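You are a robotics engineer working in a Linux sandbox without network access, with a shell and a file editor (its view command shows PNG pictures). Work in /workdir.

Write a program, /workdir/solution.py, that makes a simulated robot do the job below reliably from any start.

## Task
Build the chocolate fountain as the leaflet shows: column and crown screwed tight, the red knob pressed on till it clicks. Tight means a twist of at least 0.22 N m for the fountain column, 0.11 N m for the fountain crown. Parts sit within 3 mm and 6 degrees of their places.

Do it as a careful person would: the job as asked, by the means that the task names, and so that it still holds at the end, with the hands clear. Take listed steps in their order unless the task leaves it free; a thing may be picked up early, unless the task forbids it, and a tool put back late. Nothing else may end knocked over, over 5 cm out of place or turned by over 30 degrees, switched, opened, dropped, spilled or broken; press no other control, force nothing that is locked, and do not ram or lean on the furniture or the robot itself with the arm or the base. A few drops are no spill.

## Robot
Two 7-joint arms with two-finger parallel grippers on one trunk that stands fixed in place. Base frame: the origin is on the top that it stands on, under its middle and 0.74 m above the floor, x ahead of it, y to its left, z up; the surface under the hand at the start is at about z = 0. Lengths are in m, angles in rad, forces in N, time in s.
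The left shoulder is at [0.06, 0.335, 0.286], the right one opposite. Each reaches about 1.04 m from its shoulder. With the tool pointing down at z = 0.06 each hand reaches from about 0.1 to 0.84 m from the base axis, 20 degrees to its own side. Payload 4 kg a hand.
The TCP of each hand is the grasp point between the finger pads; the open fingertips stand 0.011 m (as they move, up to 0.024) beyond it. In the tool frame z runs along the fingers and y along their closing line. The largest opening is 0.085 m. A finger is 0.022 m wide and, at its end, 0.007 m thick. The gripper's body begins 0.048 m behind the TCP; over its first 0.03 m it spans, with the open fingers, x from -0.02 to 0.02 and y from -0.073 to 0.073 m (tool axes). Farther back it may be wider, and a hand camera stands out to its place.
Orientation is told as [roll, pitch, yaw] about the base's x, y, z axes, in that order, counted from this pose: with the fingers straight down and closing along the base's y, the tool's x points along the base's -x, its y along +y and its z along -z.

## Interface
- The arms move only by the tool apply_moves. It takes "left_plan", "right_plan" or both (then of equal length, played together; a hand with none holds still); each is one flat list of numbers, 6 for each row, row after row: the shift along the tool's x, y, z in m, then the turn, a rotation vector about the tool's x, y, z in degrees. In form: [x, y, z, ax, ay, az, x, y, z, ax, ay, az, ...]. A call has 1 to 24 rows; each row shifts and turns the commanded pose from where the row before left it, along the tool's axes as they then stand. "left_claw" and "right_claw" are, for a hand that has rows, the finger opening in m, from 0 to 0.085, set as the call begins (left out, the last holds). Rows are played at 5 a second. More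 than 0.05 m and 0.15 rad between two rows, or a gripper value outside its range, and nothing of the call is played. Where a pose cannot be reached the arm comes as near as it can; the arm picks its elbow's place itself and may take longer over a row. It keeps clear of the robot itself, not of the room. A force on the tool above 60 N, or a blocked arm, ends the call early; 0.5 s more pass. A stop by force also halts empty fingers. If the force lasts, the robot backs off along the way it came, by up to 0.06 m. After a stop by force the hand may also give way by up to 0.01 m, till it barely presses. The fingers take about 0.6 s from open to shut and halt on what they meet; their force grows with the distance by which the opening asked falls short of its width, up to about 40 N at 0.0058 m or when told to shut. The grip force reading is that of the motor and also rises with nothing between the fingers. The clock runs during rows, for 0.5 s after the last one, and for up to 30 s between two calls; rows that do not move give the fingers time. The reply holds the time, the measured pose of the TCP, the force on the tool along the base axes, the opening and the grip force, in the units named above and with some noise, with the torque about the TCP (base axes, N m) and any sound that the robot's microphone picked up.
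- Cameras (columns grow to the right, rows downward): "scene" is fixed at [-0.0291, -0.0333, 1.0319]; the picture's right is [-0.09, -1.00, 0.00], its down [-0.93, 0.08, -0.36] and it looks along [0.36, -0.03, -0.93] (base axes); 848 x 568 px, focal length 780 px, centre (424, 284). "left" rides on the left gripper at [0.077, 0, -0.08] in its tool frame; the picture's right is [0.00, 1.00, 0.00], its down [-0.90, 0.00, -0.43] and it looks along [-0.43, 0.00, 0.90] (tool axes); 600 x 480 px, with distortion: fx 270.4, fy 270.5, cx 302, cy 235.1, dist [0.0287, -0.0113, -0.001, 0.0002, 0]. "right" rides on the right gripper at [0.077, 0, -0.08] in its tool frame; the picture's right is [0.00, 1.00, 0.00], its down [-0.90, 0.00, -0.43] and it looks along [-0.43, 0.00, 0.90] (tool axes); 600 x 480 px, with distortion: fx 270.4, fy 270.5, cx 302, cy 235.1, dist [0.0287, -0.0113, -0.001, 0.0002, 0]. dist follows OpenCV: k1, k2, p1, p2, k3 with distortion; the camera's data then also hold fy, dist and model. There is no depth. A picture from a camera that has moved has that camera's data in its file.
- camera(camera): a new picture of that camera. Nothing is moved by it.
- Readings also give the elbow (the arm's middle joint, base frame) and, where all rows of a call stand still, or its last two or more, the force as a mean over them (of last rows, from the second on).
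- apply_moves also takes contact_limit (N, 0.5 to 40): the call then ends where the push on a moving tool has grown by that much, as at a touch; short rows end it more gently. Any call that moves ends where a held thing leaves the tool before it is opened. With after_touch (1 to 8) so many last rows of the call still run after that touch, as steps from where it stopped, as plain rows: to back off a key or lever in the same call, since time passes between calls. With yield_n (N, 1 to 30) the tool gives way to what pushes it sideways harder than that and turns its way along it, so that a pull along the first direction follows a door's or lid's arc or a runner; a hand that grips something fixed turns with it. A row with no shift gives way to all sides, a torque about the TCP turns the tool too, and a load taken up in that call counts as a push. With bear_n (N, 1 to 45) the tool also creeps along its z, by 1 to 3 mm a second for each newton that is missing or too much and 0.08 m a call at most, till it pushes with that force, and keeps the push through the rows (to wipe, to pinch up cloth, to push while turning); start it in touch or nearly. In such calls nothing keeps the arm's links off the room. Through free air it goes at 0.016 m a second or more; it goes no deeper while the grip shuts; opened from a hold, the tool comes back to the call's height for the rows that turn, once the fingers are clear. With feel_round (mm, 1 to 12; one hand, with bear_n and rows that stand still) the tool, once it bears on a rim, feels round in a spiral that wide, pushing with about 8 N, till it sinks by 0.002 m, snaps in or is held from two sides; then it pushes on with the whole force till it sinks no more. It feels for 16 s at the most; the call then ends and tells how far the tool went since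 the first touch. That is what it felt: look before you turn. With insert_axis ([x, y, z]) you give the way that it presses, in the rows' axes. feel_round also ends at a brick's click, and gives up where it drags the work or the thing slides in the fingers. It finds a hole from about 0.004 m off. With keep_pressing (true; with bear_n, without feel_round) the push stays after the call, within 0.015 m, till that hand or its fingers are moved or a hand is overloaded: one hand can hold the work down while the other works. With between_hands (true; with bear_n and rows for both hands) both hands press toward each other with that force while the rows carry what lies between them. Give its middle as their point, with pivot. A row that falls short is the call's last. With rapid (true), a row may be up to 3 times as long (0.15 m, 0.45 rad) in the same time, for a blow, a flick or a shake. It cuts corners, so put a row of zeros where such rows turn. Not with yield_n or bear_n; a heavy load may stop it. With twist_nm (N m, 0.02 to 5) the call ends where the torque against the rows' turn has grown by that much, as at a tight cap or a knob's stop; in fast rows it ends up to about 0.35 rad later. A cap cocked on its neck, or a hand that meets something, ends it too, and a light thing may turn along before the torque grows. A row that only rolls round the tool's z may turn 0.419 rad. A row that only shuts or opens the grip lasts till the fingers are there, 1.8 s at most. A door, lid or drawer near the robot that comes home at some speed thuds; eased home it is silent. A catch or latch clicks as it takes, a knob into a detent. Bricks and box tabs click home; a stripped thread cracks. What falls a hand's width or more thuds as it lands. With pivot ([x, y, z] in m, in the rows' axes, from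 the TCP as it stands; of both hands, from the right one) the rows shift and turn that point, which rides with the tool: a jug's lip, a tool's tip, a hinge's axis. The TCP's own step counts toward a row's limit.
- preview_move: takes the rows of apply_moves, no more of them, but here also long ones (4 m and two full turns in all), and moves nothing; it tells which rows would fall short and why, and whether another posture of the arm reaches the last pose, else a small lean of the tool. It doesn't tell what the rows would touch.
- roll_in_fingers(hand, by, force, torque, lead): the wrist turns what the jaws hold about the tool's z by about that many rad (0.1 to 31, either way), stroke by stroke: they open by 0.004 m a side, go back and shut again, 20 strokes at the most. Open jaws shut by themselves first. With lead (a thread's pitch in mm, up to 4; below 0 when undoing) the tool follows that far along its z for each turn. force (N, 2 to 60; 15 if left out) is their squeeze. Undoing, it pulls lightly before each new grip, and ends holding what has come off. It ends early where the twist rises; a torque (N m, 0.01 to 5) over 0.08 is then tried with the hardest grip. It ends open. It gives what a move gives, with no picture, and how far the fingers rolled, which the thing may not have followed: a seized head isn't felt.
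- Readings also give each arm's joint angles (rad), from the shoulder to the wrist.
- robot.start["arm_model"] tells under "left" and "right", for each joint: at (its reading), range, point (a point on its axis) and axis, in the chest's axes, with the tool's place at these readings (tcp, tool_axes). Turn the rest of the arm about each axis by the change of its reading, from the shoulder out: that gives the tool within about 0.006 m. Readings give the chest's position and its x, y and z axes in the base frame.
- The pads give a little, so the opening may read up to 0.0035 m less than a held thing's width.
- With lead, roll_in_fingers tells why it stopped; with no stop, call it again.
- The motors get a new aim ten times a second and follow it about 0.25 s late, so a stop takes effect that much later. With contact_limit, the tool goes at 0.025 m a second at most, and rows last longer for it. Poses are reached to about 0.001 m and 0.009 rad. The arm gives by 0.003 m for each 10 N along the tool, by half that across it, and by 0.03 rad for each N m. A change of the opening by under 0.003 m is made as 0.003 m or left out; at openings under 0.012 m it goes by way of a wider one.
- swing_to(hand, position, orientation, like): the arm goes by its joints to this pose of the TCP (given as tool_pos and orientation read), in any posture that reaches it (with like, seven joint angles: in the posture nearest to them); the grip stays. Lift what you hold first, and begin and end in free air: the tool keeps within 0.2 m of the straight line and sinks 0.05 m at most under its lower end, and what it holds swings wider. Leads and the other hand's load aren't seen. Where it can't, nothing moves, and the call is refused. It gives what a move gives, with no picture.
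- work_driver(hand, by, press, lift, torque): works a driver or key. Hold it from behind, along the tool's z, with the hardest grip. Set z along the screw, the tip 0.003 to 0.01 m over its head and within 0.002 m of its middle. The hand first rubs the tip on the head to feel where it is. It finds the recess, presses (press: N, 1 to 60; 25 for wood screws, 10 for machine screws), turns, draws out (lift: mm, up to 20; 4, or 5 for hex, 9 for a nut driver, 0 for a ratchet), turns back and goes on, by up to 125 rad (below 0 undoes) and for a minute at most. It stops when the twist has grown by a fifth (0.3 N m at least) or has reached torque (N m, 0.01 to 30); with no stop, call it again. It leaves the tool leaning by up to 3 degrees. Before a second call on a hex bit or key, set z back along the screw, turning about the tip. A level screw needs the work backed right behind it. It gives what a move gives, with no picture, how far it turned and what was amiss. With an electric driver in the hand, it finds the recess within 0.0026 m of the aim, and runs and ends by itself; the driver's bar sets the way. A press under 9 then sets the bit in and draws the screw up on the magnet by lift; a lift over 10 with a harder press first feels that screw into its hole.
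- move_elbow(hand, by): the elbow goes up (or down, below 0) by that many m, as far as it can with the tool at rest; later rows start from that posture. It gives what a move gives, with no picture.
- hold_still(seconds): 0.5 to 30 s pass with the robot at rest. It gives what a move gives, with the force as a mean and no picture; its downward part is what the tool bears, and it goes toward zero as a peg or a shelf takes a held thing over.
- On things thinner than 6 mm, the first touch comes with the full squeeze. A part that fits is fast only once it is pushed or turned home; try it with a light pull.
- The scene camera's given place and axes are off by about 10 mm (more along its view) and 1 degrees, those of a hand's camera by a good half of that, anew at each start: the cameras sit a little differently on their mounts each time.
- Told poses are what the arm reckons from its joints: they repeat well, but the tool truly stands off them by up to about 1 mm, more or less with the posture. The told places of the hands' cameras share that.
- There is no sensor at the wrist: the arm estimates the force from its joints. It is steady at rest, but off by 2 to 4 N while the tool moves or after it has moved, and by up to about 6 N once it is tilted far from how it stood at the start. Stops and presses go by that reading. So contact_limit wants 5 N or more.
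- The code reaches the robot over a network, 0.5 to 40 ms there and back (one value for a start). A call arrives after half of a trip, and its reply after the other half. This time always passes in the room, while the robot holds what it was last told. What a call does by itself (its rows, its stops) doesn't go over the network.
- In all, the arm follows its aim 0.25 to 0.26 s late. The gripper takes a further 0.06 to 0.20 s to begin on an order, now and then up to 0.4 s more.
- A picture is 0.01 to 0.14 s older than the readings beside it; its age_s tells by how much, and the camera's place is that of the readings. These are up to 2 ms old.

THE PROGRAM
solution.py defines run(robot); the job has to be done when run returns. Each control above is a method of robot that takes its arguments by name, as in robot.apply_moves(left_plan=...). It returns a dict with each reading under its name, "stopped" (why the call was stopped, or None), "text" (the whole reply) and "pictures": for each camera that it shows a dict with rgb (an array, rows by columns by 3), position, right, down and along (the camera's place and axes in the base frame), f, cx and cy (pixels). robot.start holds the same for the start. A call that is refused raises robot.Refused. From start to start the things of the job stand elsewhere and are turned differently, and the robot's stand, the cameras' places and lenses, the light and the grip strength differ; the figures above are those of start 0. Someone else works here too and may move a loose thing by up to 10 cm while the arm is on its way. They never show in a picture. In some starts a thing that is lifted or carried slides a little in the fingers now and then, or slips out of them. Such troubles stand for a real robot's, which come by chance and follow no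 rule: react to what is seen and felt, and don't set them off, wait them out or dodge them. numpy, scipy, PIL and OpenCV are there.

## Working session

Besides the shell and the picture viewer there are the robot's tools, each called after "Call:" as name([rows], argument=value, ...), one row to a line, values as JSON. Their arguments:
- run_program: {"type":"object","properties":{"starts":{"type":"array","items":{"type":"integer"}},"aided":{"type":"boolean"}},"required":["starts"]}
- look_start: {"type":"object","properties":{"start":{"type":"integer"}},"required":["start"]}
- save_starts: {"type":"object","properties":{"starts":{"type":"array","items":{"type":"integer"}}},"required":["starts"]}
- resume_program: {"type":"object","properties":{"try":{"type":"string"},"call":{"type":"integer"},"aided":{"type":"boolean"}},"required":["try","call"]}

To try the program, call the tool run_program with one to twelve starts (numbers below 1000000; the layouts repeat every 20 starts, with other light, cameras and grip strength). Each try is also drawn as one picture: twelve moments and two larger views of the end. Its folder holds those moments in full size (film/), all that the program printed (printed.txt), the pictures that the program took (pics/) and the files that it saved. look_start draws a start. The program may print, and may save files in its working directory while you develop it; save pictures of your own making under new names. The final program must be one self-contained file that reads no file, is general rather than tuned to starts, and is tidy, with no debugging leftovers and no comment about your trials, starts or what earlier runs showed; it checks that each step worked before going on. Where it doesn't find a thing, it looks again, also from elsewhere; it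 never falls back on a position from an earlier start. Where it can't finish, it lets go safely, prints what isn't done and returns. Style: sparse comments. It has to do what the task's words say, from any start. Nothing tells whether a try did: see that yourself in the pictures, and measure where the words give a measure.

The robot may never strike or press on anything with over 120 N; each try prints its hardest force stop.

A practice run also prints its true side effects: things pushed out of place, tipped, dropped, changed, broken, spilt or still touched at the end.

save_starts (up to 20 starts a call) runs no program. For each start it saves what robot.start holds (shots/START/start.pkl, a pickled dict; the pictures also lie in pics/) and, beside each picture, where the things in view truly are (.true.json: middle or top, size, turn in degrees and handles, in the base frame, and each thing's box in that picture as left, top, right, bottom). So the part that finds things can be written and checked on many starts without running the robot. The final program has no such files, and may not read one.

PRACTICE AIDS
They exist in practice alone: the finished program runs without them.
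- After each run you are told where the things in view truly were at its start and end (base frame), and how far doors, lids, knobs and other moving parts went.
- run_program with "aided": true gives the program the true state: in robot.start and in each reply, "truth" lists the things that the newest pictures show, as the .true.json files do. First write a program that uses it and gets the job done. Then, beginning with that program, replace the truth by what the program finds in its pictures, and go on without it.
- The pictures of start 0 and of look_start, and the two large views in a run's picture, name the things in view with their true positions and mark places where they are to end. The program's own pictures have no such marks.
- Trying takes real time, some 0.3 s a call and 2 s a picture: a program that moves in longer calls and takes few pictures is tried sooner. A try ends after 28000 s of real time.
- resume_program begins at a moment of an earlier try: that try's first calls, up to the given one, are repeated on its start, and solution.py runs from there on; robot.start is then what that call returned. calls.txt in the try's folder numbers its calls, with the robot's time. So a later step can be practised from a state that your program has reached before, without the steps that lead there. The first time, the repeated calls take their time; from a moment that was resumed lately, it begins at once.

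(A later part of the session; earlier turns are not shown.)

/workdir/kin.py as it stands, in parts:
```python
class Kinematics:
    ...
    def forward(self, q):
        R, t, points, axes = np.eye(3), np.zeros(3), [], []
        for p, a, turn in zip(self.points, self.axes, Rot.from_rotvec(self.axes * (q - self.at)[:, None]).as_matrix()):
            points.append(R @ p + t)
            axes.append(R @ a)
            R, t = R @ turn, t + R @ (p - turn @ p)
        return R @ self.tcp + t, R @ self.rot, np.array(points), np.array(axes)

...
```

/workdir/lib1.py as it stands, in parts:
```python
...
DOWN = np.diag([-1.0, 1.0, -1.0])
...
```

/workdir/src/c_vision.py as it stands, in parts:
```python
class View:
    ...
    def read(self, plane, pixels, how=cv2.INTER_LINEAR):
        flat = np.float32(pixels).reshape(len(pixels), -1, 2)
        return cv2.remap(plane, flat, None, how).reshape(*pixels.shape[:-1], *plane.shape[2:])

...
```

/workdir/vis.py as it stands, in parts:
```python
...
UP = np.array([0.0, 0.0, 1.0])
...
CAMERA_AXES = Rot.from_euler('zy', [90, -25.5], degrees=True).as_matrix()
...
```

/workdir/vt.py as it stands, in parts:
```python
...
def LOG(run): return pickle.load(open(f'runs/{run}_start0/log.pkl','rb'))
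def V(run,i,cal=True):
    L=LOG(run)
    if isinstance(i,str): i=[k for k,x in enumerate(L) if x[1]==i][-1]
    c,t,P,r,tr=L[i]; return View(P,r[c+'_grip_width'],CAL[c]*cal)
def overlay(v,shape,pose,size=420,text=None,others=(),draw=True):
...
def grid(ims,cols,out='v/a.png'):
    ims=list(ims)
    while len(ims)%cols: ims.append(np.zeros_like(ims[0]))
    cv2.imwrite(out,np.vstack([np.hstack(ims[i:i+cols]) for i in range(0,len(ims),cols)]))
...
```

View /workdir/start0/pics/000_scene.png

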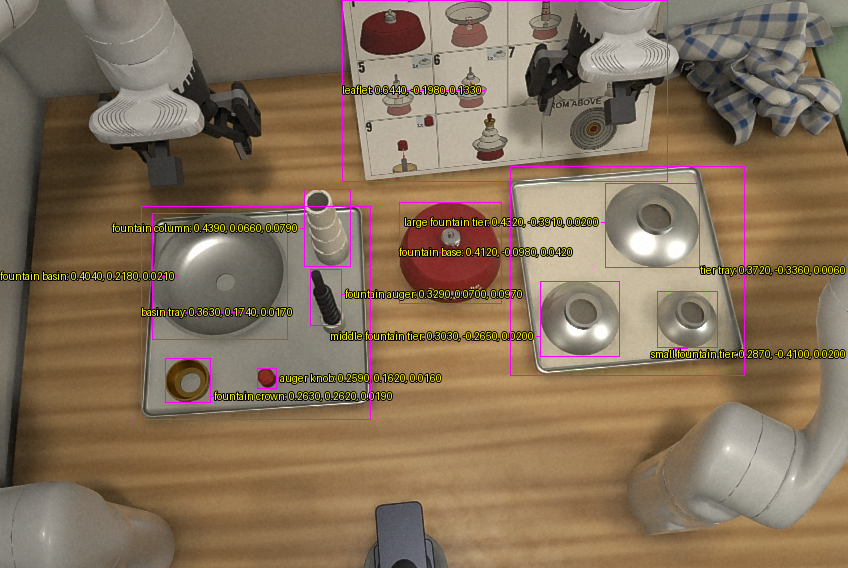

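```bash
cd /workdir; python3 -c "
import pickle,numpy as np
np.set_printoptions(precision=3,suppress=True,linewidth=200)
T=pickle.load(open('truth.pkl','rb'))
for n,t in T[0].items(): print(n,t)
for s in range(20):
    st=pickle.load(open(f'shots/{s}/start.pkl','rb'))
    print(s,np.array(st['left_tool_pos']),np.array(st['left_joint angles']),np.array(st['right_tool_pos']),np.array(st['right_joint angles']),st['chest position'])
"; ls runs/014_start0; cat runs/014_start0/calls.txt | head -50; tail -30 runs/014_start0/printed.txt
```

```text
fountain base {'name': 'fountain base', 'centre': [0.412, -0.098, 0.042], 'size': [0.144, 0.144, 0.083], 'yaw': -91.0, 'tilt': 0, 'foot_top_z': [0.0, 0.083], 'box': [30, 104, 159, 214]}
fountain basin {'name': 'fountain basin', 'centre': [0.404, 0.218, 0.021], 'size': [0.182, 0.182, 0.034], 'yaw': -92.0, 'tilt': 0, 'foot_top_z': [0.004, 0.038], 'box': [262, 80, 404, 226]}
fountain auger {'name': 'fountain auger', 'centre': [0.329, 0.07, 0.097], 'size': [0.023, 0.023, 0.18], 'yaw': -92.0, 'tilt': 0, 'foot_top_z': [0.007, 0.187], 'box': [138, 78, 223, 108]}
large fountain tier {'name': 'large fountain tier', 'centre': [0.432, -0.391, 0.02], 'size': [0.134, 0.134, 0.032], 'yaw': -91.0, 'tilt': 0, 'foot_top_z': [0.004, 0.036]}
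middle fountain tier {'name': 'middle fountain tier', 'centre': [0.303, -0.265, 0.02], 'size': [0.108, 0.108, 0.032], 'yaw': -91.0, 'tilt': 0, 'foot_top_z': [0.004, 0.036], 'box': [-10, 74, -6, 108]}
small fountain tier {'name': 'small fountain tier', 'centre': [0.287, -0.41, 0.02], 'size': [0.082, 0.082, 0.032], 'yaw': -91.0, 'tilt': 0, 'foot_top_z': [0.004, 0.036]}
fountain column {'name': 'fountain column', 'centre': [0.439, 0.066, 0.079], 'size': [0.049, 0.049, 0.15], 'yaw': -92.0, 'tilt': 0, 'foot_top_z': [0.004, 0.154], 'box': [171, 164, 243, 236]}
fountain crown {'name': 'fountain crown', 'centre': [0.263, 0.262, 0.019], 'size': [0.056, 0.056, 0.029], 'yaw': -92.0, 'tilt': 0, 'foot_top_z': [0.004, 0.033], 'box': [352, -7, 407, 60]}
auger knob {'name': 'auger knob', 'centre': [0.259, 0.162, 0.016], 'size': [0.022, 0.022, 0.023], 'yaw': -92.0, 'tilt': 0, 'foot_top_z': [0.004, 0.027], 'box': [279, 14, 299, 42]}
leaflet {'name': 'leaflet', 'centre': [0.644, -0.198, 0.133], 'size': [0.42, 0.193, 0.265], 'yaw': -89.0, 'tilt': 0, 'foot_top_z': [0.0, 0.265], 'box': [-10, 245, 219, 483]}
tier tray {'name': 'tier tray', 'centre': [0.372, -0.336, 0.006], 'size': [0.28, 0.29, 0.011], 'yaw': -91.0, 'tilt': 0, 'foot_top_z': [0.0, 0.011], 'box': [-10, 37, 64, 232]}
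basin tray {'name': 'basin tray', 'centre': [0.363, 0.174, 0.017], 'size': [0.3, 0.29, 0.034], 'yaw': -92.0, 'tilt': 0, 'foot_top_z': [0.0, 0.034], 'box': [167, -15, 438, 228]}
0 [0.427 0.17  0.313] [-0.037  0.279 -0.588  1.564  0.157  1.347  2.571] [ 0.479 -0.258  0.263] [-0.583  0.613 -1.244  1.595  0.59   1.363  2.412] [-0.0002, 0.0001, 0.2859]
1 [0.496 0.222 0.284] [-0.347  0.517 -0.946  1.471  0.421  1.367  2.52 ] [ 0.43  -0.164  0.267] [-0.138  0.367 -0.768  1.655  0.265  1.23   2.457] [-0.0001, -0.0, 0.2858]
2 [0.432 0.331 0.264] [-0.927  0.611 -1.471  1.752  0.623  1.365  2.473] [ 0.367 -0.082  0.33 ] [ 0.431  0.222 -0.309  1.545  0.068  1.384  2.395] [0.0, 0.0002, 0.2858]
3 [0.45  0.426 0.344] [ 0.525  0.298  1.049  1.522 -0.26   1.468 -2.611] [ 0.374 -0.043  0.343] [ 0.632  0.279 -0.145  1.417  0.04   1.449  2.365] [0.0002, 0.0, 0.2857]
4 [0.414 0.199 0.355] [ 0.031  0.178 -0.391  1.522  0.068  1.456  2.714] [ 0.434 -0.151  0.361] [-0.002  0.3   -0.625  1.388  0.175  1.508  2.529] [0.0, -0.0001, 0.2859]
5 [0.432 0.158 0.364] [-0.047  0.295 -0.665  1.391  0.18   1.517  2.534] [ 0.479 -0.257  0.326] [-0.6    0.606 -1.365  1.442  0.59   1.56   2.414] [0.0001, -0.0, 0.2858]
6 [0.48  0.43  0.354] [ 0.503  0.426  1.162  1.396 -0.389  1.567 -2.515] [ 0.373 -0.053  0.351] [ 0.569  0.262 -0.209  1.415  0.054  1.47   2.365] [-0.0001, 0.0001, 0.2859]
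7 [0.411 0.207 0.319] [-0.23   0.218 -0.698  1.63   0.143  1.346  2.653] [ 0.438 -0.14   0.273] [ 0.021  0.374 -0.625  1.587  0.227  1.255  2.457] [-0.0, 0.0001, 0.2857]
8 [0.441 0.13  0.261] [ 0.042  0.405 -0.632  1.59   0.25   1.229  2.423] [ 0.501 -0.351  0.282] [ 0.675  0.501  1.138  1.553 -0.459  1.382 -2.639] [0.0, 0.0001, 0.2861]
9 [0.427 0.169 0.315] [-0.138  0.305 -0.737  1.553  0.209  1.363  2.522] [ 0.357 -0.118  0.363] [ 0.201  0.152 -0.494  1.534  0.073  1.471  2.443] [0.0, -0.0001, 0.2858]
10 [0.451 0.091 0.307] [ 0.305  0.391 -0.363  1.395  0.138  1.381  2.471] [ 0.441 -0.317  0.304] [-0.88   0.67  -1.595  1.632  0.67   1.538  2.395] [0.0001, -0.0, 0.2857]
11 [0.381 0.258 0.357] [ 2.203 -0.628  1.225  1.684  0.59   1.677  2.162] [ 0.372 -0.057  0.355] [ 0.557  0.253 -0.215  1.417  0.052  1.477  2.372] [0.0001, 0.0001, 0.2859]
12 [0.453 0.301 0.279] [-0.749  0.496 -1.232  1.658  0.48   1.333  2.58 ] [ 0.373 -0.052  0.313] [ 0.583  0.278 -0.19   1.518  0.054  1.351  2.365] [-0.0001, 0.0001, 0.2858]
13 [0.399 0.228 0.345] [-0.731  0.452 -1.515  1.597  0.452  1.524  2.34 ] [ 0.448 -0.103  0.262] [ 0.166  0.428 -0.534  1.527  0.225  1.248  2.41 ] [0.0001, -0.0001, 0.2857]
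14 [0.41  0.209 0.278] [-0.567  0.456 -1.286  1.724  0.45   1.307  2.325] [ 0.429 -0.164  0.258] [-0.136  0.377 -0.763  1.67   0.272  1.208  2.447] [-0.0, -0.0002, 0.2859]
15 [0.438 0.323 0.332] [-0.913  0.578 -1.546  1.569  0.578  1.559  2.501] [ 0.453 -0.075  0.297] [ 0.36   0.417 -0.328  1.386  0.134  1.36   2.454] [0.0, -0.0, 0.2857]
16 [0.416 0.195 0.311] [-0.19   0.248 -0.698  1.621  0.162  1.33   2.609] [ 0.434 -0.153  0.34 ] [-0.07   0.323 -0.716  1.449  0.213  1.449  2.494] [0.0001, 0.0001, 0.2858]
17 [0.429 0.165 0.33 ] [-0.016  0.279 -0.581  1.506  0.154  1.401  2.569] [ 0.481 -0.253  0.317] [-0.576  0.595 -1.312  1.459  0.572  1.522  2.424] [-0.0, -0.0001, 0.2859]
18 [0.489 0.236 0.261] [-0.4    0.52  -0.963  1.557  0.44   1.295  2.522] [ 0.44  -0.134  0.297] [ 0.035  0.363 -0.627  1.517  0.215  1.33   2.461] [0.0002, -0.0, 0.2858]
19 [0.4   0.227 0.302] [-0.272  0.182 -0.668  1.721  0.119  1.279  2.717] [ 0.437 -0.144  0.355] [ 0.056  0.305 -0.56   1.391  0.159  1.491  2.531] [-0.0, 0.0001, 0.286]
calls.txt
film
film.png
log.pkl
pics
printed.txt
solution.py
1 4.3 s swing_to
2 11.0 s swing_to
3 11.0 s camera
4 13.5 s apply_moves
5 14.6 s hold_still
6 14.6 s camera
7 16.3 s apply_moves
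8 17.3 s hold_still
9 17.3 s camera
10 17.3 s camera
11 18.6 s apply_moves
12 19.6 s hold_still
13 19.6 s camera
14 20.8 s apply_moves
15 21.8 s hold_still
16 21.8 s camera
17 21.9 s camera
18 24.8 s apply_moves
19 25.8 s hold_still
20 25.9 s camera
21 27.6 s apply_moves
22 28.6 s hold_still
23 28.6 s camera
24 31.6 s apply_moves
25 32.6 s hold_still
26 32.6 s camera
27 34.4 s apply_moves
28 35.4 s hold_still
29 35.4 s camera
30 38.3 s apply_moves
31 44.4 s swing_to
32 45.5 s apply_moves
33 46.6 s hold_still
34 46.6 s camera
35 56.7 s swing_to
36 58.2 s apply_moves
37 58.9 s apply_moves
38 59.9 s hold_still
39 60.0 s camera
40 62.1 s apply_moves
41 64.0 s apply_moves
42 65.4 s apply_moves
43 66.4 s hold_still
44 66.4 s camera
45 67.8 s apply_moves
46 68.9 s apply_moves
47 70.0 s hold_still
48 70.0 s camera
49 71.4 s apply_moves
50 72.7 s apply_moves
over r t 558.3 [0.4118, -0.0986, 0.31] [0.0, -0.002, -1.566] F [-1.4, 1.0, 0.1] T [-0.02, 0.3, -0.02] w 0.022 39.5 E [0.16, -0.271, 0.69] q7 0.995
(array([ 0.4115, -0.0987,  0.282 ]), array([ 0.0023, -0.0128,  0.9999])) 0.5099054250615411
   T auger knob [0.411, -0.098, 0.293] -91.0 1 [0.281, 0.305]
   T fountain auger [0.413, -0.098, 0.163] -91.0 0 [0.073, 0.253]
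over r t 560.9 [0.4118, -0.0988, 0.2873] [-0.002, 0.002, -1.571] F [-0.9, -0.6, 0.9] T [0.33, 0.17, 0.04] w 0.022 39.7 E [0.1639, -0.269, 0.6891] q7 0.995
   >> apply_moves ["stopped in row 11 (right hand): the force on the tool changed by as much as was asked; the commanded pose now lies on the row's line, as far along as the tool got"]
touch r t 564.6 [0.4122, -0.0987, 0.2726] [-0.002, 0.002, -1.571] F [-0.6, 1.7, 1.0] T [0.05, 0.39, -0.18] w 0.022 39.7 E [0.1681, -0.2668, 0.688] q7 0.993
   T auger knob [0.412, -0.099, 0.256] -91.0 1 [0.244, 0.268]
   T fountain auger [0.412, -0.098, 0.163] -91.0 0 [0.073, 0.253]
press r t 565.8 [0.4122, -0.0987, 0.2724] [0.0, 0.004, -1.571] F [-0.7, 1.8, 3.2] T [0.1, 0.37, -0.21] w 0.022 40.2 E [0.1681, -0.2668, 0.688] q7 0.993
press r t 566.9 [0.4125, -0.0985, 0.2723] [0.0, 0.004, -1.571] F [-0.3, 2.0, 5.2] T [0.03, 0.42, -0.04] w 0.022 39.9 E [0.1681, -0.2668, 0.688] q7 0.993
press r t 568.0 [0.4124, -0.0988, 0.2723] [0.002, 0.005, -1.571] F [-0.6, 1.5, 6.7] T [0.14, 0.39, -0.07] w 0.022 39.8 E [0.1678, -0.2681, 0.6878] q7 0.993
press r t 569.2 [0.4129, -0.0984, 0.2722] [0.002, 0.005, -1.571] F [-1.1, 1.3, 8.8] T [0.05, 0.36, -0.06] w 0.022 39.8 E [0.1679, -0.2672, 0.688] q7 0.993
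press r t 570.3 [0.4127, -0.0987, 0.2722] [0.004, 0.005, -1.571] F [-0.7, 1.5, 10.5] T [0.13, 0.39, -0.01] w 0.022 39.5 E [0.1671, -0.268, 0.6881] q7 0.993
press r t 571.4 [0.4127, -0.0981, 0.2721] [0.005, 0.005, -1.571] F [-0.3, 1.1, 12.5] T [0.11, 0.45, -0.01] w 0.022 40.0 E [0.1671, -0.268, 0.6881] q7 0.991
   >> apply_moves ['heard: snap']
press r t 572.5 [0.4128, -0.0986, 0.2713] [0.005, 0.005, -1.571] F [0.5, 1.5, 13.1] T [-0.02, 0.36, -0.02] w 0.022 39.8 E [0.1671, -0.268, 0.6881] q7 0.991
press r t 573.6 [0.4129, -0.0987, 0.2713] [0.005, 0.007, -1.571] F [0.3, 1.6, 14.8] T [-0.01, 0.41, 0.0] w 0.022 40.3 E [0.1671, -0.268, 0.6881] q7 0.993
press r t 574.8 [0.413, -0.0987, 0.2713] [0.007, 0.007, -1.571] F [-0.2, 1.4, 16.6] T [-0.01, 0.37, -0.01] w 0.022 40.0 E [0.1671, -0.268, 0.6881] q7 0.993
press r t 575.9 [0.4132, -0.0986, 0.2713] [0.007, 0.007, -1.571] F [-0.5, 1.3, 18.3] T [-0.03, 0.41, 0.0] w 0.022 40.2 E [0.168, -0.2679, 0.6882] q7 0.993
press r t 577.0 [0.4133, -0.0985, 0.2713] [0.005, 0.007, -1.571] F [-0.7, 0.9, 20.2] T [-0.01, 0.48, 0.01] w 0.022 39.3 E [0.168, -0.2679, 0.6882] q7 0.993
press r t 578.1 [0.4136, -0.0978, 0.2712] [0.007, 0.009, -1.571] F [-0.9, 1.1, 21.9] T [-0.02, 0.5, 0.03] w 0.022 39.5 E [0.168, -0.2679, 0.6882] q7 0.995
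press r t 579.2 [0.4132, -0.0975, 0.2712] [0.009, 0.009, -1.571] F [-0.6, 0.6, 23.0] T [0.07, 0.34, 0.07] w 0.022 39.8 E [0.1669, -0.2679, 0.688] q7 0.993
press r t 580.4 [0.4137, -0.0975, 0.271] [0.009, 0.011, -1.571] F [-1.4, 0.7, 24.5] T [0.08, 0.37, -0.02] w 0.022 39.7 E [0.168, -0.2681, 0.6881] q7 0.995
pressed r t 581.4 [0.4137, -0.0975, 0.2708] [0.009, 0.011, -1.571] F [-1.4, 0.9, 24.3] T [0.07, 0.33, -0.04] w 0.022 40.2 E [0.168, -0.2681, 0.6881] q7 0.995
   T auger knob [0.414, -0.097, 0.255] -92.0 0 [0.243, 0.266]
   T fountain auger [0.413, -0.098, 0.163] -91.0 0 [0.073, 0.253]
end r t 585.6 [0.4106, -0.0997, 0.3075] [-0.002, 0.002, -1.571] F [-1.2, 0.8, 0.6] T [0.22, 0.09, -0.14] w 0.0449 0.0 E [0.1592, -0.274, 0.691] q7 0.991
   T auger knob [0.413, -0.098, 0.255] -92.0 0 [0.243, 0.266]
   T fountain auger [0.413, -0.098, 0.163] -91.0 0 [0.073, 0.253]
```

```bash
cd /workdir; for r in 006 007 008 011 012 013 014; do echo "=== $r"; sed -n '/^def must/,$p' runs/${r}_start0/solution.py | tail -n +3 | head -70; if ! grep -q '^def must' runs/${r}_start0/solution.py; then sed -n '/^def main/,$p' runs/${r}_start0/solution.py; fi; done
```

```text
=== 006
def main(b):
    b.swing(L,[0.40,0.2,0.33],orient(90))
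    b.swing(Rr,[0.40,-0.3,0.3],orient(-90))
    # base close-ups
    for k in range(2):
        B=np.array(tru(b,'fountain base')['centre'])*[1,1,0]
        b.go(Rr,B+[0,0,0.2],orient(-90)); b.shot(Rr,'base'); b.go(Rr,B+[0,-0.03,0.115],orient(-90)); b.shot(Rr,'base')
    B=np.array(tru(b,'fountain base')['centre'])*[1,1,0]; print(B)
    for yaw in (-180,-135,-45,0):
        b.go(Rr,B+rotz(yaw)@[0.02,0,0.14],orient(yaw)); b.shot(Rr,'base')
    b.go(Rr,B+[0,-0.1,0.3],orient(-90))
    p,R=b.eye(B+[0,0,0.07],0.22,100,8); b.swing(Rr,p+[0,0,0.12],R,True); b.go(Rr,p,R); b.shot(Rr,'base side')
    C=np.array([0.404,0.2172,0.004]); g,R=rim_grasp(35,1)
    b.swing(L,C+g+[0,0,0.2],R); b.go(L,C+g-0.04*R[:,2],R,claw=0.026); b.go(L,C+g-0.04*R[:,2],R); b.shot(L,'pre')
    b.go(L,C+g,R,contact_limit=8); b.show(L); b.grip(L,0.0,5); b.show(L,'grip')
    b.go(L,C+g+[0,0,0.03],R,step=0.01); v=view(b,L,'lift')
    pose,s=refine(v,SH['basin'],(C+[0,0,0.03],UP),[.003,.003,.003,.05,.05],(8,4,2.5,1.5)); print(pose,s)
    carry(b,L,C+g+[0,0,0.21]); v=view(b,L,'lift')
    pose,s=refine(v,SH['basin'],(C+[0,0,0.21],UP),[.003,.003,.003,.05,.05],(8,4,2.5,1.5)); print(pose,s)
    loc=v.tool_axes.T@(pose[0]-v.tool); ax=v.tool_axes.T@pose[1]; print('in hand',loc,ax)
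    R2=rotz(-35)@tilted(pose[1]).T@v.tool_axes
    carry(b,L,B+[0,0,0.21]-R2@loc,R2); 
    for z in (0.12,0.09,0.076):
        b.fine(L,B+[0,0,z]-R2@loc,R2); v=view(b,L,f'hover {z}'); b.shot(Rr,f'hover {z}')
        pose,s=refine(v,SH['basin'],(v.tool+v.tool_axes@loc,v.tool_axes@ax),[.003,.003,.003,.05,.05]); print(pose,s)
    b.play(L,zrows(b,L,[0,0,-0.026],13),contact_limit=5); b.show(L,'down'); v=view(b,L,'down'); b.shot(Rr,'down')
    pose,s=refine(v,SH['basin'],(v.tool+v.tool_axes@loc,v.tool_axes@ax),[.003,.003,.003,.05,.05]); print(pose,s)
    print(tru(b,'fountain basin'),b.truth['fountain base'])
=== 007
def main(b):
    print(list(b.r.start.keys()))
    b.call('hold_still',seconds=0.5)
    B=np.array([0.412,-0.098,0])
    v=view(b,L,'hover')
    pose,s=refine(v,SH['basin'],(np.array([0.412,-0.103,0.076]),UP),[.003,.003,.003,.05,.05]); print(pose,s)
    p,R=b.pose(L)
    b.fine(L,p+(B-pose[0])*[1,1,0]+[0,0,0.003],R); v=view(b,L,'hover')
    pose,s=refine(v,SH['basin'],(B+[0,0,0.079],UP),[.003,.003,.003,.05,.05]); print(pose,s)
    b.play(L,zrows(b,L,[0,0,-0.03],15),contact_limit=5); b.show(L,'down'); v=view(b,L,'down'); b.shot(Rr,'down')
    print(tru(b,'fountain basin'),b.truth['fountain base'])
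    b.grip(L,0.026,4); b.show(L,'open'); print(tru(b,'fountain basin'),b.truth['fountain base'])
    p,R=b.pose(L); b.go(L,p-0.05*R[:,2]); b.go(L,p+[-0.05,0,0.15]); b.shot(Rr,'basin on')
    b.swing(L,[0.35,0.3,0.3],orient(90))
    b.go(Rr,b.pose(Rr)[0]+[0,-0.03,0.15]); b.swing(Rr,[0.40,-0.15,0.3],orient(-90))
    for yaw in (-90,-135):
        b.go(Rr,B+rotz(yaw)@[0.0,0,0.16],orient(yaw)); b.shot(Rr,'basin on')
    print(tru(b,'fountain basin'),b.truth['fountain base'])
    C=np.array(b.truth['fountain column']['centre'])*[1,1,0]; print(C)
    b.go(Rr,B+[0,0,0.25],orient(-90)); b.fine(Rr,C+[0,0,0.22],orient(-90)); v=view(b,Rr,'column')
    pose,s=refine(v,SH['column'],(C+[0,0,0.004],UP),[.003,.003,.0003,.002,.002]); print(pose,s)
    C=pose[0]*[1,1,0]
    b.go(Rr,C+[0,0,0.17],claw=0.055); b.fine(Rr,C+[0,0,0.145],orient(-90)); b.shot(Rr,'pre'); b.grip(Rr,0,4); b.shot(Rr,'grip')
    b.go(Rr,C+[0,0,0.26]); v=view(b,Rr,'lift')
    pose,s=refine(v,SH['column'],(C+[0,0,0.119],UP),[.003,.003,.002,.03,.03]); print(pose,s)
    b.fine(Rr,B+[0,0,0.25],orient(-90)); v=view(b,Rr,'over')
    pose,s=refine(v,SH['column'],(B+[0,0,0.109],UP),[.003,.003,.002,.03,.03]); print(pose,s)
    b.fine(Rr,B+[0,0,0.141+0.08],orient(-90)); v=view(b,Rr,'over')
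    pose,s=refine(v,SH['column'],(B+[0,0,0.08],UP),[.003,.003,.002,.03,.03]); print(pose,s)
    b.play(Rr,zrows(b,Rr,[0,0,-0.026],13),contact_limit=5); b.show(Rr,'down'); v=view(b,Rr,'down')
    print(tru(b,'fountain column'),b.truth['fountain base'])
=== 008
def main(b):
    b.call('hold_still',seconds=0.5); b.show(Rr)
    b.grip(Rr,0.045,3); b.show(Rr,'open'); st(b,'fountain column','fountain base')
    b.fine(Rr,[0.412,-0.098,0.2056],orient(-90)); b.show(Rr)
    for k in range(3):
        r=b.call('roll_in_fingers',hand=Rr,by=6.0,force=25,torque=0.3,lead=3); b.show(Rr,'roll'); print({k:v for k,v in r.items() if k not in ('text','pictures','truth') and not k.startswith(('left','right','chest'))})
        st(b,'fountain column','fountain base','fountain basin')
=== 011
def main(b):
    b.call('hold_still',seconds=0.5); b.show(Rr)
    B=np.array([0.412,-0.098,0])
    b.go(Rr,B+[0,0,0.27],orient(-170),claw=0.085); b.go(Rr,B+[0,0,0.27],orient(-90)); v=view(b,Rr,'column on')
    pose,s=refine(v,SH['column'],(B+[0,0,0.058],UP),[.003,.003,.002,.01,.01]); print(pose,s)
    A=np.array([0.329,0.07,0])
    b.go(Rr,A+[0,0,0.27],orient(-90)); b.fine(Rr,A+[0,0,0.22],orient(-90),claw=0.035); v=view(b,Rr,'auger')
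    pose,s=refine(v,SH['auger'],(A+[0,0,0.007],UP),[.003,.003,.0005,.02,.02]); print(pose,s)
    A=(pose[0]+pose[1]*0.17)*[1,1,0]
    b.fine(Rr,A+[0,0,0.178],orient(-90)); b.shot(Rr,'pre'); b.grip(Rr,0,4); b.shot(Rr,'grip')
    b.go(Rr,A+[0,0,0.23],step=0.02); b.go(Rr,A+[0,0,0.41]); v=view(b,Rr,'lift')
    pose,s=refine(v,SH['auger'],(A+[0,0,0.239],UP),[.003,.003,.002,.03,.03]); print(pose,s); st(b,'fountain auger')
    b.fine(Rr,B+[0,0,0.41],orient(-90)); b.fine(Rr,B+[0,0,0.171+0.215],orient(-90)); v=view(b,Rr,'over'); st(b,'fountain auger')
    b.play(Rr,zrows(b,Rr,[0,0,-0.06],12),contact_limit=5); b.show(Rr,'down'); v=view(b,Rr,'down')
    b.play(Rr,zrows(b,Rr,[0,0,-0.1],20),contact_limit=5); b.show(Rr,'down'); v=view(b,Rr,'down')
    st(b,'fountain auger')
    b.grip(Rr,0.035,4); b.shot(Rr,'open'); st(b,'fountain auger')
    b.go(Rr,B+[0,0,0.3]); b.shot(Rr,'auger on')
=== 012
def main(b):
    b.call('hold_still',seconds=0.5); b.show(Rr)
    B=np.array([0.412,-0.0985,0])
    b.go(Rr,B+[0,-0.15,0.33],claw=0.085)
    for n,name,T,seat in (('large','large fountain tier',[0.432,-0.391,0.004],0.077),('middle','middle fountain tier',[0.303,-0.265,0.004],0.113),('small','small fountain tier',[0.287,-0.41,0.004],0.148)):
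        T=np.array(T); a=95 if n!='middle' else 110
        R=orient(a-180,65); u=rotz(a)@[1,0,0]; g=-0.008*u+[0,0,0.040]
        b.swing(Rr,T+g+[0,0,0.2],R,True); b.show(Rr)
        b.fine(Rr,T+g+[0,0,0.04]-0.03*u,R,claw=0.08); v=view(b,Rr,n+' hover')
        pose,s=refine(v,SH[n],(T,UP),[.003,.003,.0005,.005,.005]); print(pose,s); T=pose[0]*[1,1,0]+[0,0,0.004]
        b.fine(Rr,T+g+[0,0,0.02],R); b.go(Rr,T+g,R,contact_limit=6); b.go(Rr,T+g,R); b.shot(Rr,'pre'); b.grip(Rr,0,4); b.shot(Rr,'grip')
        b.go(Rr,T+g+[0,0,0.27],R); v=view(b,Rr,'lift')
        pose,s=refine(v,SH[n],(T+[0,0,0.27],UP),[.003,.003,.002,.03,.03]); print(pose,s); st(b,name)
        R2=orient(-90,65)
        loc=v.tool_axes.T@(pose[0]+0.026*pose[1]-v.tool)
        b.fine(Rr,B+[0,0,0.30]-R2@loc,R2); v=view(b,Rr,'over'); st(b,name)
        b.fine(Rr,B+[0,0,0.228]-R2@loc,R2); v=view(b,Rr,'over'); st(b,name)
        d=0.228-0.026-seat+0.006
        b.play(Rr,zrows(b,Rr,[0,0,-d],20),contact_limit=6); b.show(Rr,'down'); v=view(b,Rr,'down'); st(b,name)
        b.grip(Rr,0.08,4); b.shot(Rr,'open'); st(b,name,'fountain base')
        p,R=b.pose(Rr); b.go(Rr,p-0.1*R[:,2]); b.shot(Rr,'back'); b.go(Rr,p-0.12*R[:,2]+[0,0,0.1])
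=== 013
def main(b):
    b.call('hold_still',seconds=0.5); b.show(Rr)
    B=np.array([0.412,-0.0985,0])
    for n,name,T,seat in (('small','small fountain tier',[0.283,-0.404,0.004],0.150),):
        T=np.array(T); a=95
        R=orient(a-180,65); u=rotz(a)@[1,0,0]; g=-0.008*u+[0,0,0.040]
        b.grip(Rr,0.08,3)
        b.fine(Rr,T+g+[0,0,0.04]-0.03*u,R,claw=0.08); v=view(b,Rr,n+' hover')
        pose,s=refine(v,SH[n],(T,UP),[.003,.003,.0005,.005,.005]); print(pose,s); T=pose[0]*[1,1,0]+[0,0,0.004]
        b.fine(Rr,T+g+[0,0,0.02],R); b.go(Rr,T+g,R,contact_limit=6); b.go(Rr,T+g,R); b.shot(Rr,'pre'); b.grip(Rr,0,4); b.shot(Rr,'grip')
        b.go(Rr,T+g+[0,0,0.27],R)
        if b.last['stopped']: return
        v=view(b,Rr,'lift')
        pose,s=refine(v,SH[n],(T+[0,0,0.27],UP),[.003,.003,.002,.03,.03]); print(pose,s); st(b,name)
        R2=orient(-90,65)
        loc=v.tool_axes.T@(pose[0]+0.026*pose[1]-v.tool)
        b.fine(Rr,B+[0,0,0.30]-R2@loc,R2); v=view(b,Rr,'over'); st(b,name)
        b.fine(Rr,B+[0,0,0.228]-R2@loc,R2); v=view(b,Rr,'over'); st(b,name)
        d=0.228-0.026-seat+0.006
        b.play(Rr,zrows(b,Rr,[0,0,-d],20),contact_limit=6); b.show(Rr,'down'); v=view(b,Rr,'down'); st(b,name)
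        b.grip(Rr,0.08,4); b.shot(Rr,'open'); st(b,name,'fountain base')
        p,R=b.pose(Rr); b.go(Rr,p-0.1*R[:,2]); b.shot(Rr,'back'); b.go(Rr,p-0.14*R[:,2]+[0,0,0.05])
    # crown, left hand, leaning
    C=np.array([0.263,0.262,0.004]); R=orient(170,-20); print(R[:,2])
    g=np.array([0,0,0.0245])-0.012*R[:,2]
    b.swing(L,C+g+[0,0,0.2],R,True); b.fine(L,C+g-0.05*R[:,2],R,claw=0.08); v=view(b,L,'crown hover')
    pose,s=refine(v,SH['crown'],(C,UP),[.003,.003,.0005,.005,.005]); print(pose,s); C=pose[0]*[1,1,0]+[0,0,0.004]
    b.fine(L,C+g,R); b.shot(L,'pre'); b.grip(L,0,4); b.shot(L,'grip')
    carry(b,L,C+g+[0,0,0.27],R); v=view(b,L,'lift')
    pose,s=refine(v,SH['crown'],(C+[0,0,0.27],UP),[.003,.003,.002,.03,.03]); print(pose,s); st(b,'fountain crown',cam=L)
    if s<0.4: return
    loc=v.tool_axes.T@(pose[0]-v.tool); R2=rotz(-50)@tilted(pose[1]).T@v.tool_axes
    carry(b,L,B+[0,0,0.275]-R2@loc,R2); b.fine(L,B+[0,0,0.275]-R2@loc,R2); v=view(b,L,'over'); b.shot(Rr,'over')
    b.fine(L,B+[0,0,0.215]-R2@loc,R2); v=view(b,L,'over'); st(b,'fountain crown',cam=L)
    b.play(L,zrows(b,L,[0,0,-0.025],12),contact_limit=5); b.show(L,'down'); v=view(b,L,'down'); b.shot(Rr,'down'); st(b,'fountain crown',cam=L)
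    b.grip(L,0.08,4); b.shot(L,'open'); st(b,'fountain crown',cam=L)
    p,R=b.pose(L); b.go(L,p+[0,0,0.06]); b.shot(L,'back')
=== 014
def main(b):
    b.call('hold_still',seconds=0.5); b.show(Rr); b.show(L)
    st(b,'fountain crown','small fountain tier','fountain base')
    B=np.array([0.412,-0.0985,0])
    p,R=b.pose(L); b.go(L,p+[0,0.06,0.02]); b.go(L,p+[-0.03,0.2,0.03]); b.swing(L,[0.35,0.33,0.3],orient(90))
    b.go(Rr,[0.41,-0.25,0.33]); b.swing(Rr,B+[0,0,0.33],orient(-90)); b.fine(Rr,B+[0,0,0.28],orient(-90),claw=0.08); v=view(b,Rr,'crown on')
    pose,s=refine(v,SH['crown'],(B+[0,0,0.204],UP),[.003,.003,.002,.02,.02]); print(pose,s)
    b.fine(Rr,B+[0,0,0.238],orient(-90)); b.shot(Rr,'pre')
    for k in range(5):
        r=b.call('roll_in_fingers',hand=Rr,by=4.0,force=20,torque=0.17,lead=2.5); b.show(Rr,'roll')
        st(b,'fountain crown','fountain column','fountain base')
        if r['stopped']: break
    p,R=b.pose(Rr); b.go(Rr,B+[0,0,0.31],R,claw=0.08); b.swing(Rr,B+[0,0,0.33],orient(-90)); b.go(Rr,B+[0,0,0.29],orient(-90)); b.shot(Rr,'crown tight')
    K=np.array([0.259,0.162,0.004])
    b.go(Rr,[0.36,-0.05,0.33]); b.go(Rr,K+[0,0,0.2]); b.fine(Rr,K+[0,0,0.07],orient(-90),claw=0.045); v=view(b,Rr,'knob')
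    pose,s=refine(v,SH['knob'],(K,UP),[.003,.003,.0005,.005,.005]); print(pose,s); K=pose[0]*[1,1,0]+[0,0,0.004]
    b.fine(Rr,K+[0,0,0.028],orient(-90)); b.shot(Rr,'pre'); b.grip(Rr,0,4); b.shot(Rr,'grip')
    b.go(Rr,K+[0,0,0.2])
    if b.last['stopped']: return
    b.go(Rr,[0.33,0.02,0.31]); b.fine(Rr,B+[0,0,0.31],orient(-90)); v=view(b,Rr,'over')
    pose,s=refine(v,SH['knob'],(B+[0,0,0.282],UP),[.003,.003,.002,.02,.02]); print(pose,s); st(b,'auger knob','fountain auger')
    b.fine(Rr,B+[0,0,0.288],orient(-90)); v=view(b,Rr,'over')
    b.play(Rr,zrows(b,Rr,[0,0,-0.03],15),contact_limit=5); b.shot(Rr,'touch'); st(b,'auger knob','fountain auger')
    for k in range(14):
        b.play(Rr,zrows(b,Rr,[0,0,-0.001],1)+[[0]*6]*2); b.show(Rr,'press')
        if b.last['right_wrist_force'][2]>30: break
    b.shot(Rr,'pressed'); st(b,'auger knob','fountain auger')
    b.grip(Rr,0.045,4); b.go(Rr,B+[0,0,0.32]); b.shot(Rr,'end'); st(b,'auger knob','fountain auger')
```

View /workdir/runs/014_start0/film.png

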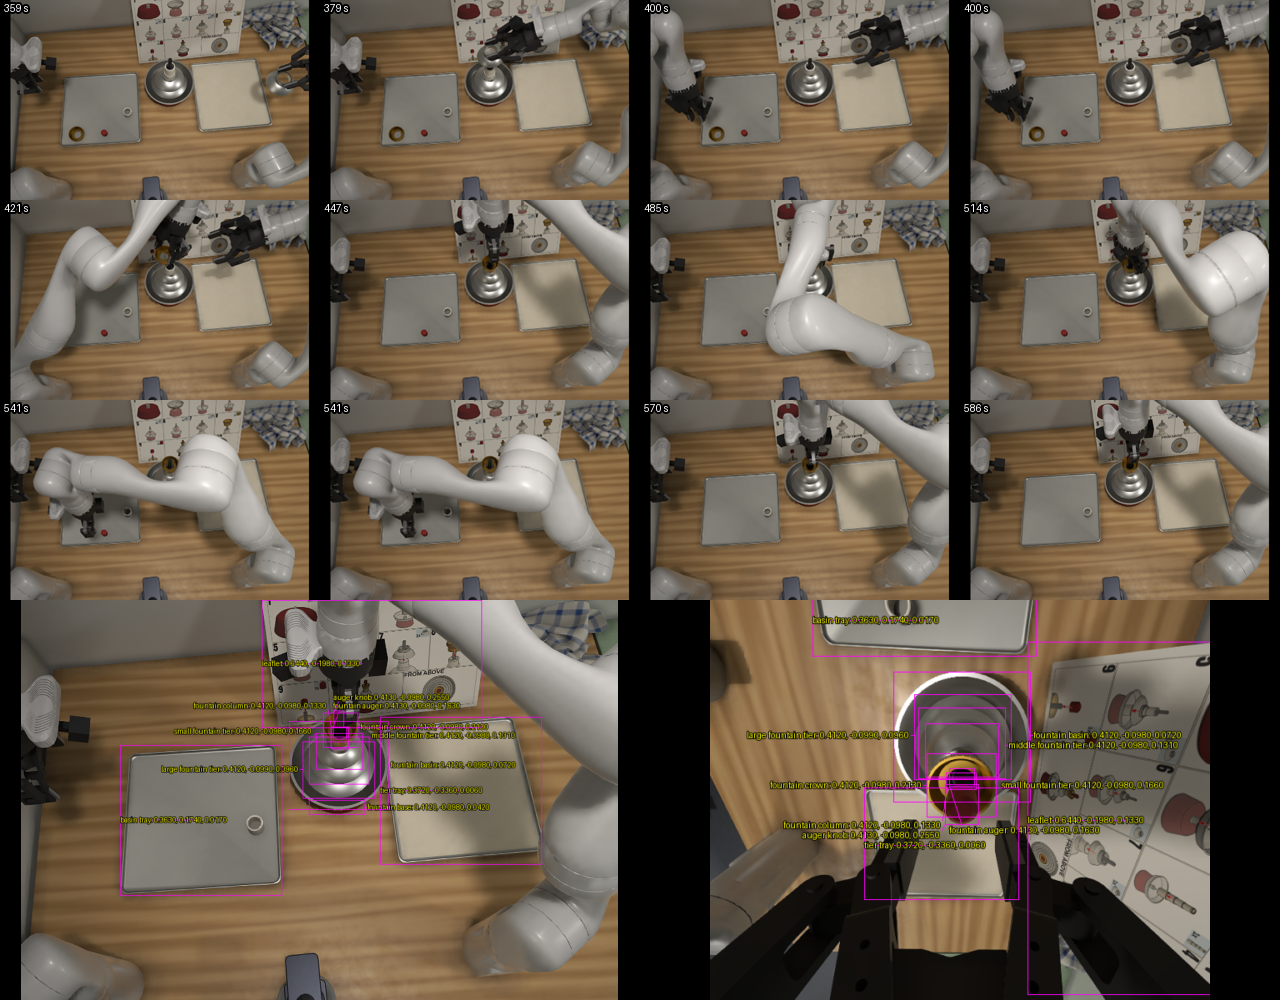

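```bash
cd /workdir; ls runs/014_start0/pics | head -8; cat runs/014_start0/pics/$(ls runs/014_start0/pics | grep json | head -1); df -h . | tail -1; du -sh runs; python3 - <<'E'
import pickle,numpy as np
from scipy.spatial.transform import Rotation as Rot
from scipy.optimize import least_squares
exec(open('kin.py').read())
np.set_printoptions(precision=4,suppress=True,linewidth=200)
for s in (0,11):
  st=pickle.load(open(f'shots/{s}/start.pkl','rb'))
  for h in ('left','right'):
    K=Kinematics(st,h); p,R,pts,ax=K.forward(np.zeros(7)); print(s,h,p,R.round(2).tolist()); print(np.c_[pts,ax])
print(st.keys())
E
grep -h "roll" runs/008_start0/printed.txt runs/014_start0/printed.txt | cut -c1-420 | head -30
```

```text
410_right.json
410_right.png
420_right.json
420_right.png
424_right.json
424_right.png
426_right.json
426_right.png
{"position": [0.4123, -0.2738, 0.4019], "right": [1.0, -0.0023, -0.0027], "down": [-0.0036, -0.774, -0.6332], "along": [-0.0006, 0.6332, -0.774], "f": 270.4, "cx": 302.0, "cy": 235.1, "fy": 270.5, "dist": [0.0287, -0.0113, -0.001, 0.0002, 0], "model": "radial", "age_s": 0.037}/dev/vda        252G  1.9G   80G   3% /
393M	runs
0 left [0.0596 0.3287 1.3306] [[-1.0, 0.0, -0.0], [-0.0, -1.0, -0.0], [-0.0, -0.0, 1.0]]
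[[ 0.0597  0.3301  0.1576  0.      0.     -1.    ]
 [ 0.0597  0.3355  0.2859 -0.0003  1.      0.    ]
 [ 0.0596  0.3419  0.4963 -0.      0.      1.    ]
 [ 0.0596  0.3356  0.7067 -0.0003  1.      0.    ]
 [ 0.0596  0.3291  0.9152 -0.0001 -0.      1.    ]
 [ 0.0595  0.329   1.0211 -0.0003  1.      0.    ]
 [ 0.0595  0.3288  1.1886 -0.     -0.      1.    ]]
0 right [ 0.06   -0.3284  1.3306] [[-1.0, 0.0, -0.0], [-0.0, -1.0, -0.0], [-0.0, -0.0, 1.0]]
[[ 0.0599 -0.3299  0.1576  0.      0.      1.    ]
 [ 0.0599 -0.3353  0.2859 -0.0004  1.      0.    ]
 [ 0.0599 -0.3416  0.4963  0.     -0.     -1.    ]
 [ 0.06   -0.3352  0.7067 -0.0004  1.      0.    ]
 [ 0.0599 -0.3289  0.9151  0.      0.0001 -1.    ]
 [ 0.06   -0.3287  1.0211 -0.0005  1.     -0.    ]
 [ 0.06   -0.3284  1.1885  0.0001  0.0001 -1.    ]]
11 left [0.06   0.3287 1.3306] [[-1.0, 0.0, 0.0], [-0.0, -1.0, -0.0], [0.0, -0.0, 1.0]]
[[ 0.06    0.3301  0.1576  0.      0.     -1.    ]
 [ 0.06    0.3355  0.2859 -0.0003  1.      0.    ]
 [ 0.06    0.3418  0.4964 -0.     -0.      1.    ]
 [ 0.06    0.3354  0.7067 -0.0003  1.     -0.    ]
 [ 0.0601  0.3291  0.9152  0.0001 -0.      1.    ]
 [ 0.0601  0.3289  1.0211 -0.0004  1.     -0.    ]
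 [ 0.06    0.3287  1.1886  0.0001 -0.      1.    ]]
11 right [ 0.0602 -0.3285  1.3306] [[-1.0, 0.0, -0.0], [-0.0, -1.0, -0.0], [-0.0, -0.0, 1.0]]
[[ 0.0602 -0.3299  0.1576  0.      0.      1.    ]
 [ 0.0602 -0.3353  0.2859 -0.0003  1.      0.    ]
 [ 0.0602 -0.3416  0.4963  0.0001  0.     -1.    ]
 [ 0.0602 -0.3353  0.7067 -0.0004  1.      0.    ]
 [ 0.0601 -0.3289  0.9151  0.0001 -0.0001 -1.    ]
 [ 0.0601 -0.3287  1.0211 -0.0003  1.      0.0001]
 [ 0.0602 -0.3285  1.1886  0.0001  0.0001 -1.    ]]
dict_keys(['stopped', 'text', 'time', 'left_tool_pos', 'left_orientation', 'left_wrist_force', 'left_ft_torque', 'left_grip_width', 'left_grasp_force', 'left_joint angles', 'left_elbow', 'right_tool_pos', 'right_orientation', 'right_wrist_force', 'right_ft_torque', 'right_grip_width', 'right_grasp_force', 'right_joint angles', 'right_elbow', 'chest position', 'chest axes', 'pictures', 'arm_model'])
   >> roll_in_fingers ['fingers rolled: 6.004', 'strokes: 3']
roll r t 178.0 [0.4124, -0.098, 0.2025] [0.007, 0.003, 1.859] F [-0.9, 0.5, 0.9] T [0.15, 0.35, -0.05] w 0.0512 0.1 E [0.1468, -0.1641, 0.6631] q7 -1.508
{'stopped': None, 'time': 178.0, 'fingers rolled': 6.004, 'strokes': 3}
   >> roll_in_fingers ['fingers rolled: 6.004', 'strokes: 4']
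roll r t 211.9 [0.4128, -0.0986, 0.1988] [0.016, 0.009, 2.138] F [-1.4, -0.3, 0.9] T [0.31, 0.11, -0.11] w 0.0512 0.0 E [0.1611, -0.186, 0.6681] q7 -1.333
{'stopped': None, 'time': 211.9, 'fingers rolled': 6.004, 'strokes': 4}
   >> roll_in_fingers ['fingers rolled: 0.716', 'strokes: 2', 'stopped: the twist at the wrist rose to the torque asked for']
roll r t 226.3 [0.4125, -0.0983, 0.1989] [0.007, 0.0, 2.353] F [-0.6, 0.9, 0.6] T [-0.04, 0.04, -0.05] w 0.0508 0.1 E [0.165, -0.198, 0.671] q7 -1.155
{'stopped': 'the twist at the wrist rose to the torque asked for', 'time': 226.3, 'fingers rolled': 0.716, 'strokes': 2}
   >> roll_in_fingers ['fingers rolled: 3.997', 'strokes: 2']
roll r t 462.9 [0.4124, -0.0982, 0.2369] [0.002, -0.002, 0.717] F [-0.3, 0.5, -0.5] T [0.15, 0.25, -0.04] w 0.068 0.0 E [0.1492, -0.2079, 0.6789] q7 -2.793
   >> roll_in_fingers ['fingers rolled: 3.997', 'strokes: 2']
roll r t 484.5 [0.4127, -0.0987, 0.2351] [0.004, -0.002, -0.12] F [-1.4, 0.4, -0.2] T [0.25, -0.07, -0.22] w 0.0672 0.1 E [0.1061, -0.0419, 0.5891] q7 -3.06
   >> roll_in_fingers ['fingers rolled: 3.997', 'strokes: 3']
roll r t 514.1 [0.412, -0.098, 0.2338] [0.0, 0.004, 2.171] F [-1.2, -0.2, 0.3] T [0.29, 0.01, -0.22] w 0.068 0.1 E [0.1399, -0.1878, 0.674] q7 -1.272
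   >> roll_in_fingers ['fingers rolled: 0.367', 'strokes: 2', 'stopped: the twist at the wrist rose to the torque asked for']
roll r t 526.4 [0.4121, -0.0979, 0.2337] [-0.002, 0.002, 1.641] F [-1.0, -0.1, 0.5] T [0.11, 0.14, -0.06] w 0.0672 0.2 E [0.1341, -0.174, 0.6701] q7 -1.751
```

```bash
cd /workdir; python3 - <<'E'
from vt import *
for s in range(0,20,3):
    st=pickle.load(open(f'shots/{s}/start.pkl','rb'))
    for h in ('left','right'):
        P=st['pictures'][h]; R=Rot.from_euler('xyz',st[h+'_orientation']).as_matrix()@DOWN
        A=np.column_stack([P['right'],P['down'],P['along']])
        print(s,h,R.T@(np.array(P['position'])-st[h+'_tool_pos']),np.degrees(Rot.from_matrix(CAMERA_AXES.T@R.T@A).as_rotvec()).round(2),P['f'],P['cx'],P['cy'],P['rgb'].shape,P.get('dist'))
L=LOG('006'); print([(i,x[0],x[1]) for i,x in enumerate(L)])
ims=[overlay(V('006',i),SHAPES['base'],(B,UP),600,draw=False) for i in (3,10)]
ims=[overlay(V('006',i),SHAPES['knob'],(B+[0,0,.058],UP),600,draw=False) for i in (3,6,10)]
grid(ims,3)
E
```

```text
0 left [ 0.0763  0.0004 -0.081 ] [ 0.1  -0.16  0.08] 270.4 302.0 235.1 (480, 600, 3) [ 0.0287 -0.0113 -0.001   0.0002  0.    ]
0 right [ 0.0771 -0.001  -0.0795] [ 0.1  -0.17  0.08] 270.4 302.0 235.1 (480, 600, 3) [ 0.0287 -0.0113 -0.001   0.0002  0.    ]
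3 left [ 0.0763 -0.0001 -0.0807] [-0.02  0.03 -0.01] 270.4 302.0 235.1 (480, 600, 3) [ 0.0287 -0.0113 -0.001   0.0002  0.    ]
3 right [ 0.0773 -0.0004 -0.0795] [-0.08  0.05 -0.03] 270.4 302.0 235.1 (480, 600, 3) [ 0.0287 -0.0113 -0.001   0.0002  0.    ]
6 left [ 0.0769  0.0002 -0.0806] [ 0.06 -0.01 -0.08] 270.4 302.0 235.1 (480, 600, 3) [ 0.0287 -0.0113 -0.001   0.0002  0.    ]
6 right [ 0.0765 -0.0006 -0.0795] [0.01 0.01 0.  ] 270.4 302.0 235.1 (480, 600, 3) [ 0.0287 -0.0113 -0.001   0.0002  0.    ]
9 left [ 0.077  -0.0001 -0.0807] [-0.03 -0.02 -0.04] 270.4 302.0 235.1 (480, 600, 3) [ 0.0287 -0.0113 -0.001   0.0002  0.    ]
9 right [ 0.0772  0.0004 -0.0795] [-0.02 -0.04 -0.09] 270.4 302.0 235.1 (480, 600, 3) [ 0.0287 -0.0113 -0.001   0.0002  0.    ]
12 left [ 0.0772 -0.0001 -0.0809] [ 0.01  0.07 -0.06] 270.4 302.0 235.1 (480, 600, 3) [ 0.0287 -0.0113 -0.001   0.0002  0.    ]
12 right [ 0.0769  0.0007 -0.0794] [-0.02  0.16 -0.05] 270.4 302.0 235.1 (480, 600, 3) [ 0.0287 -0.0113 -0.001   0.0002  0.    ]
15 left [ 0.0769 -0.0004 -0.0805] [ 0.03  0.1  -0.  ] 270.4 302.0 235.1 (480, 600, 3) [ 0.0287 -0.0113 -0.001   0.0002  0.    ]
15 right [ 0.077   0.0006 -0.0796] [-0.06  0.08  0.03] 270.4 302.0 235.1 (480, 600, 3) [ 0.0287 -0.0113 -0.001   0.0002  0.    ]
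18 left [ 0.0765 -0.0004 -0.0812] [ 0.07  0.1  -0.05] 270.4 302.0 235.1 (480, 600, 3) [ 0.0287 -0.0113 -0.001   0.0002  0.    ]
18 right [ 0.0777 -0.0003 -0.0796] [ 0.01  0.07 -0.08] 270.4 302.0 235.1 (480, 600, 3) [ 0.0287 -0.0113 -0.001   0.0002  0.    ]
[(0, 'scene', 'truth'), (1, 'right', 'base'), (2, 'right', 'base'), (3, 'scene', 'truth'), (4, 'right', 'base'), (5, 'right', 'base'), (6, 'scene', 'truth'), (7, 'right', 'base'), (8, 'right', 'base'), (9, 'right', 'base'), (10, 'right', 'base'), (11, 'right', 'base side'), (12, 'left', 'pre'), (13, 'left', 'lift'), (14, 'left', 'lift'), (15, 'left', 'hover 0.12'), (16, 'right', 'hover 0.12'), (17, 'left', 'hover 0.09'), (18, 'right', 'hover 0.09'), (19, 'left', 'hover 0.076'), (20, 'right', 'hover 0.076'), (21, 'left', 'down'), (22, 'right', 'down'), (23, 'scene', 'truth')]Traceback (most recent call last):
  File "<stdin>", line 9, in <module>
  File "/workdir/vt.py", line 10, in V
    c,t,P,r,tr=L[i]; return View(P,r[c+'_grip_width'],CAL[c]*cal)
                                   ~^^^^^^^^^^^^^^^^^
KeyError: 'scene_grip_width'
```

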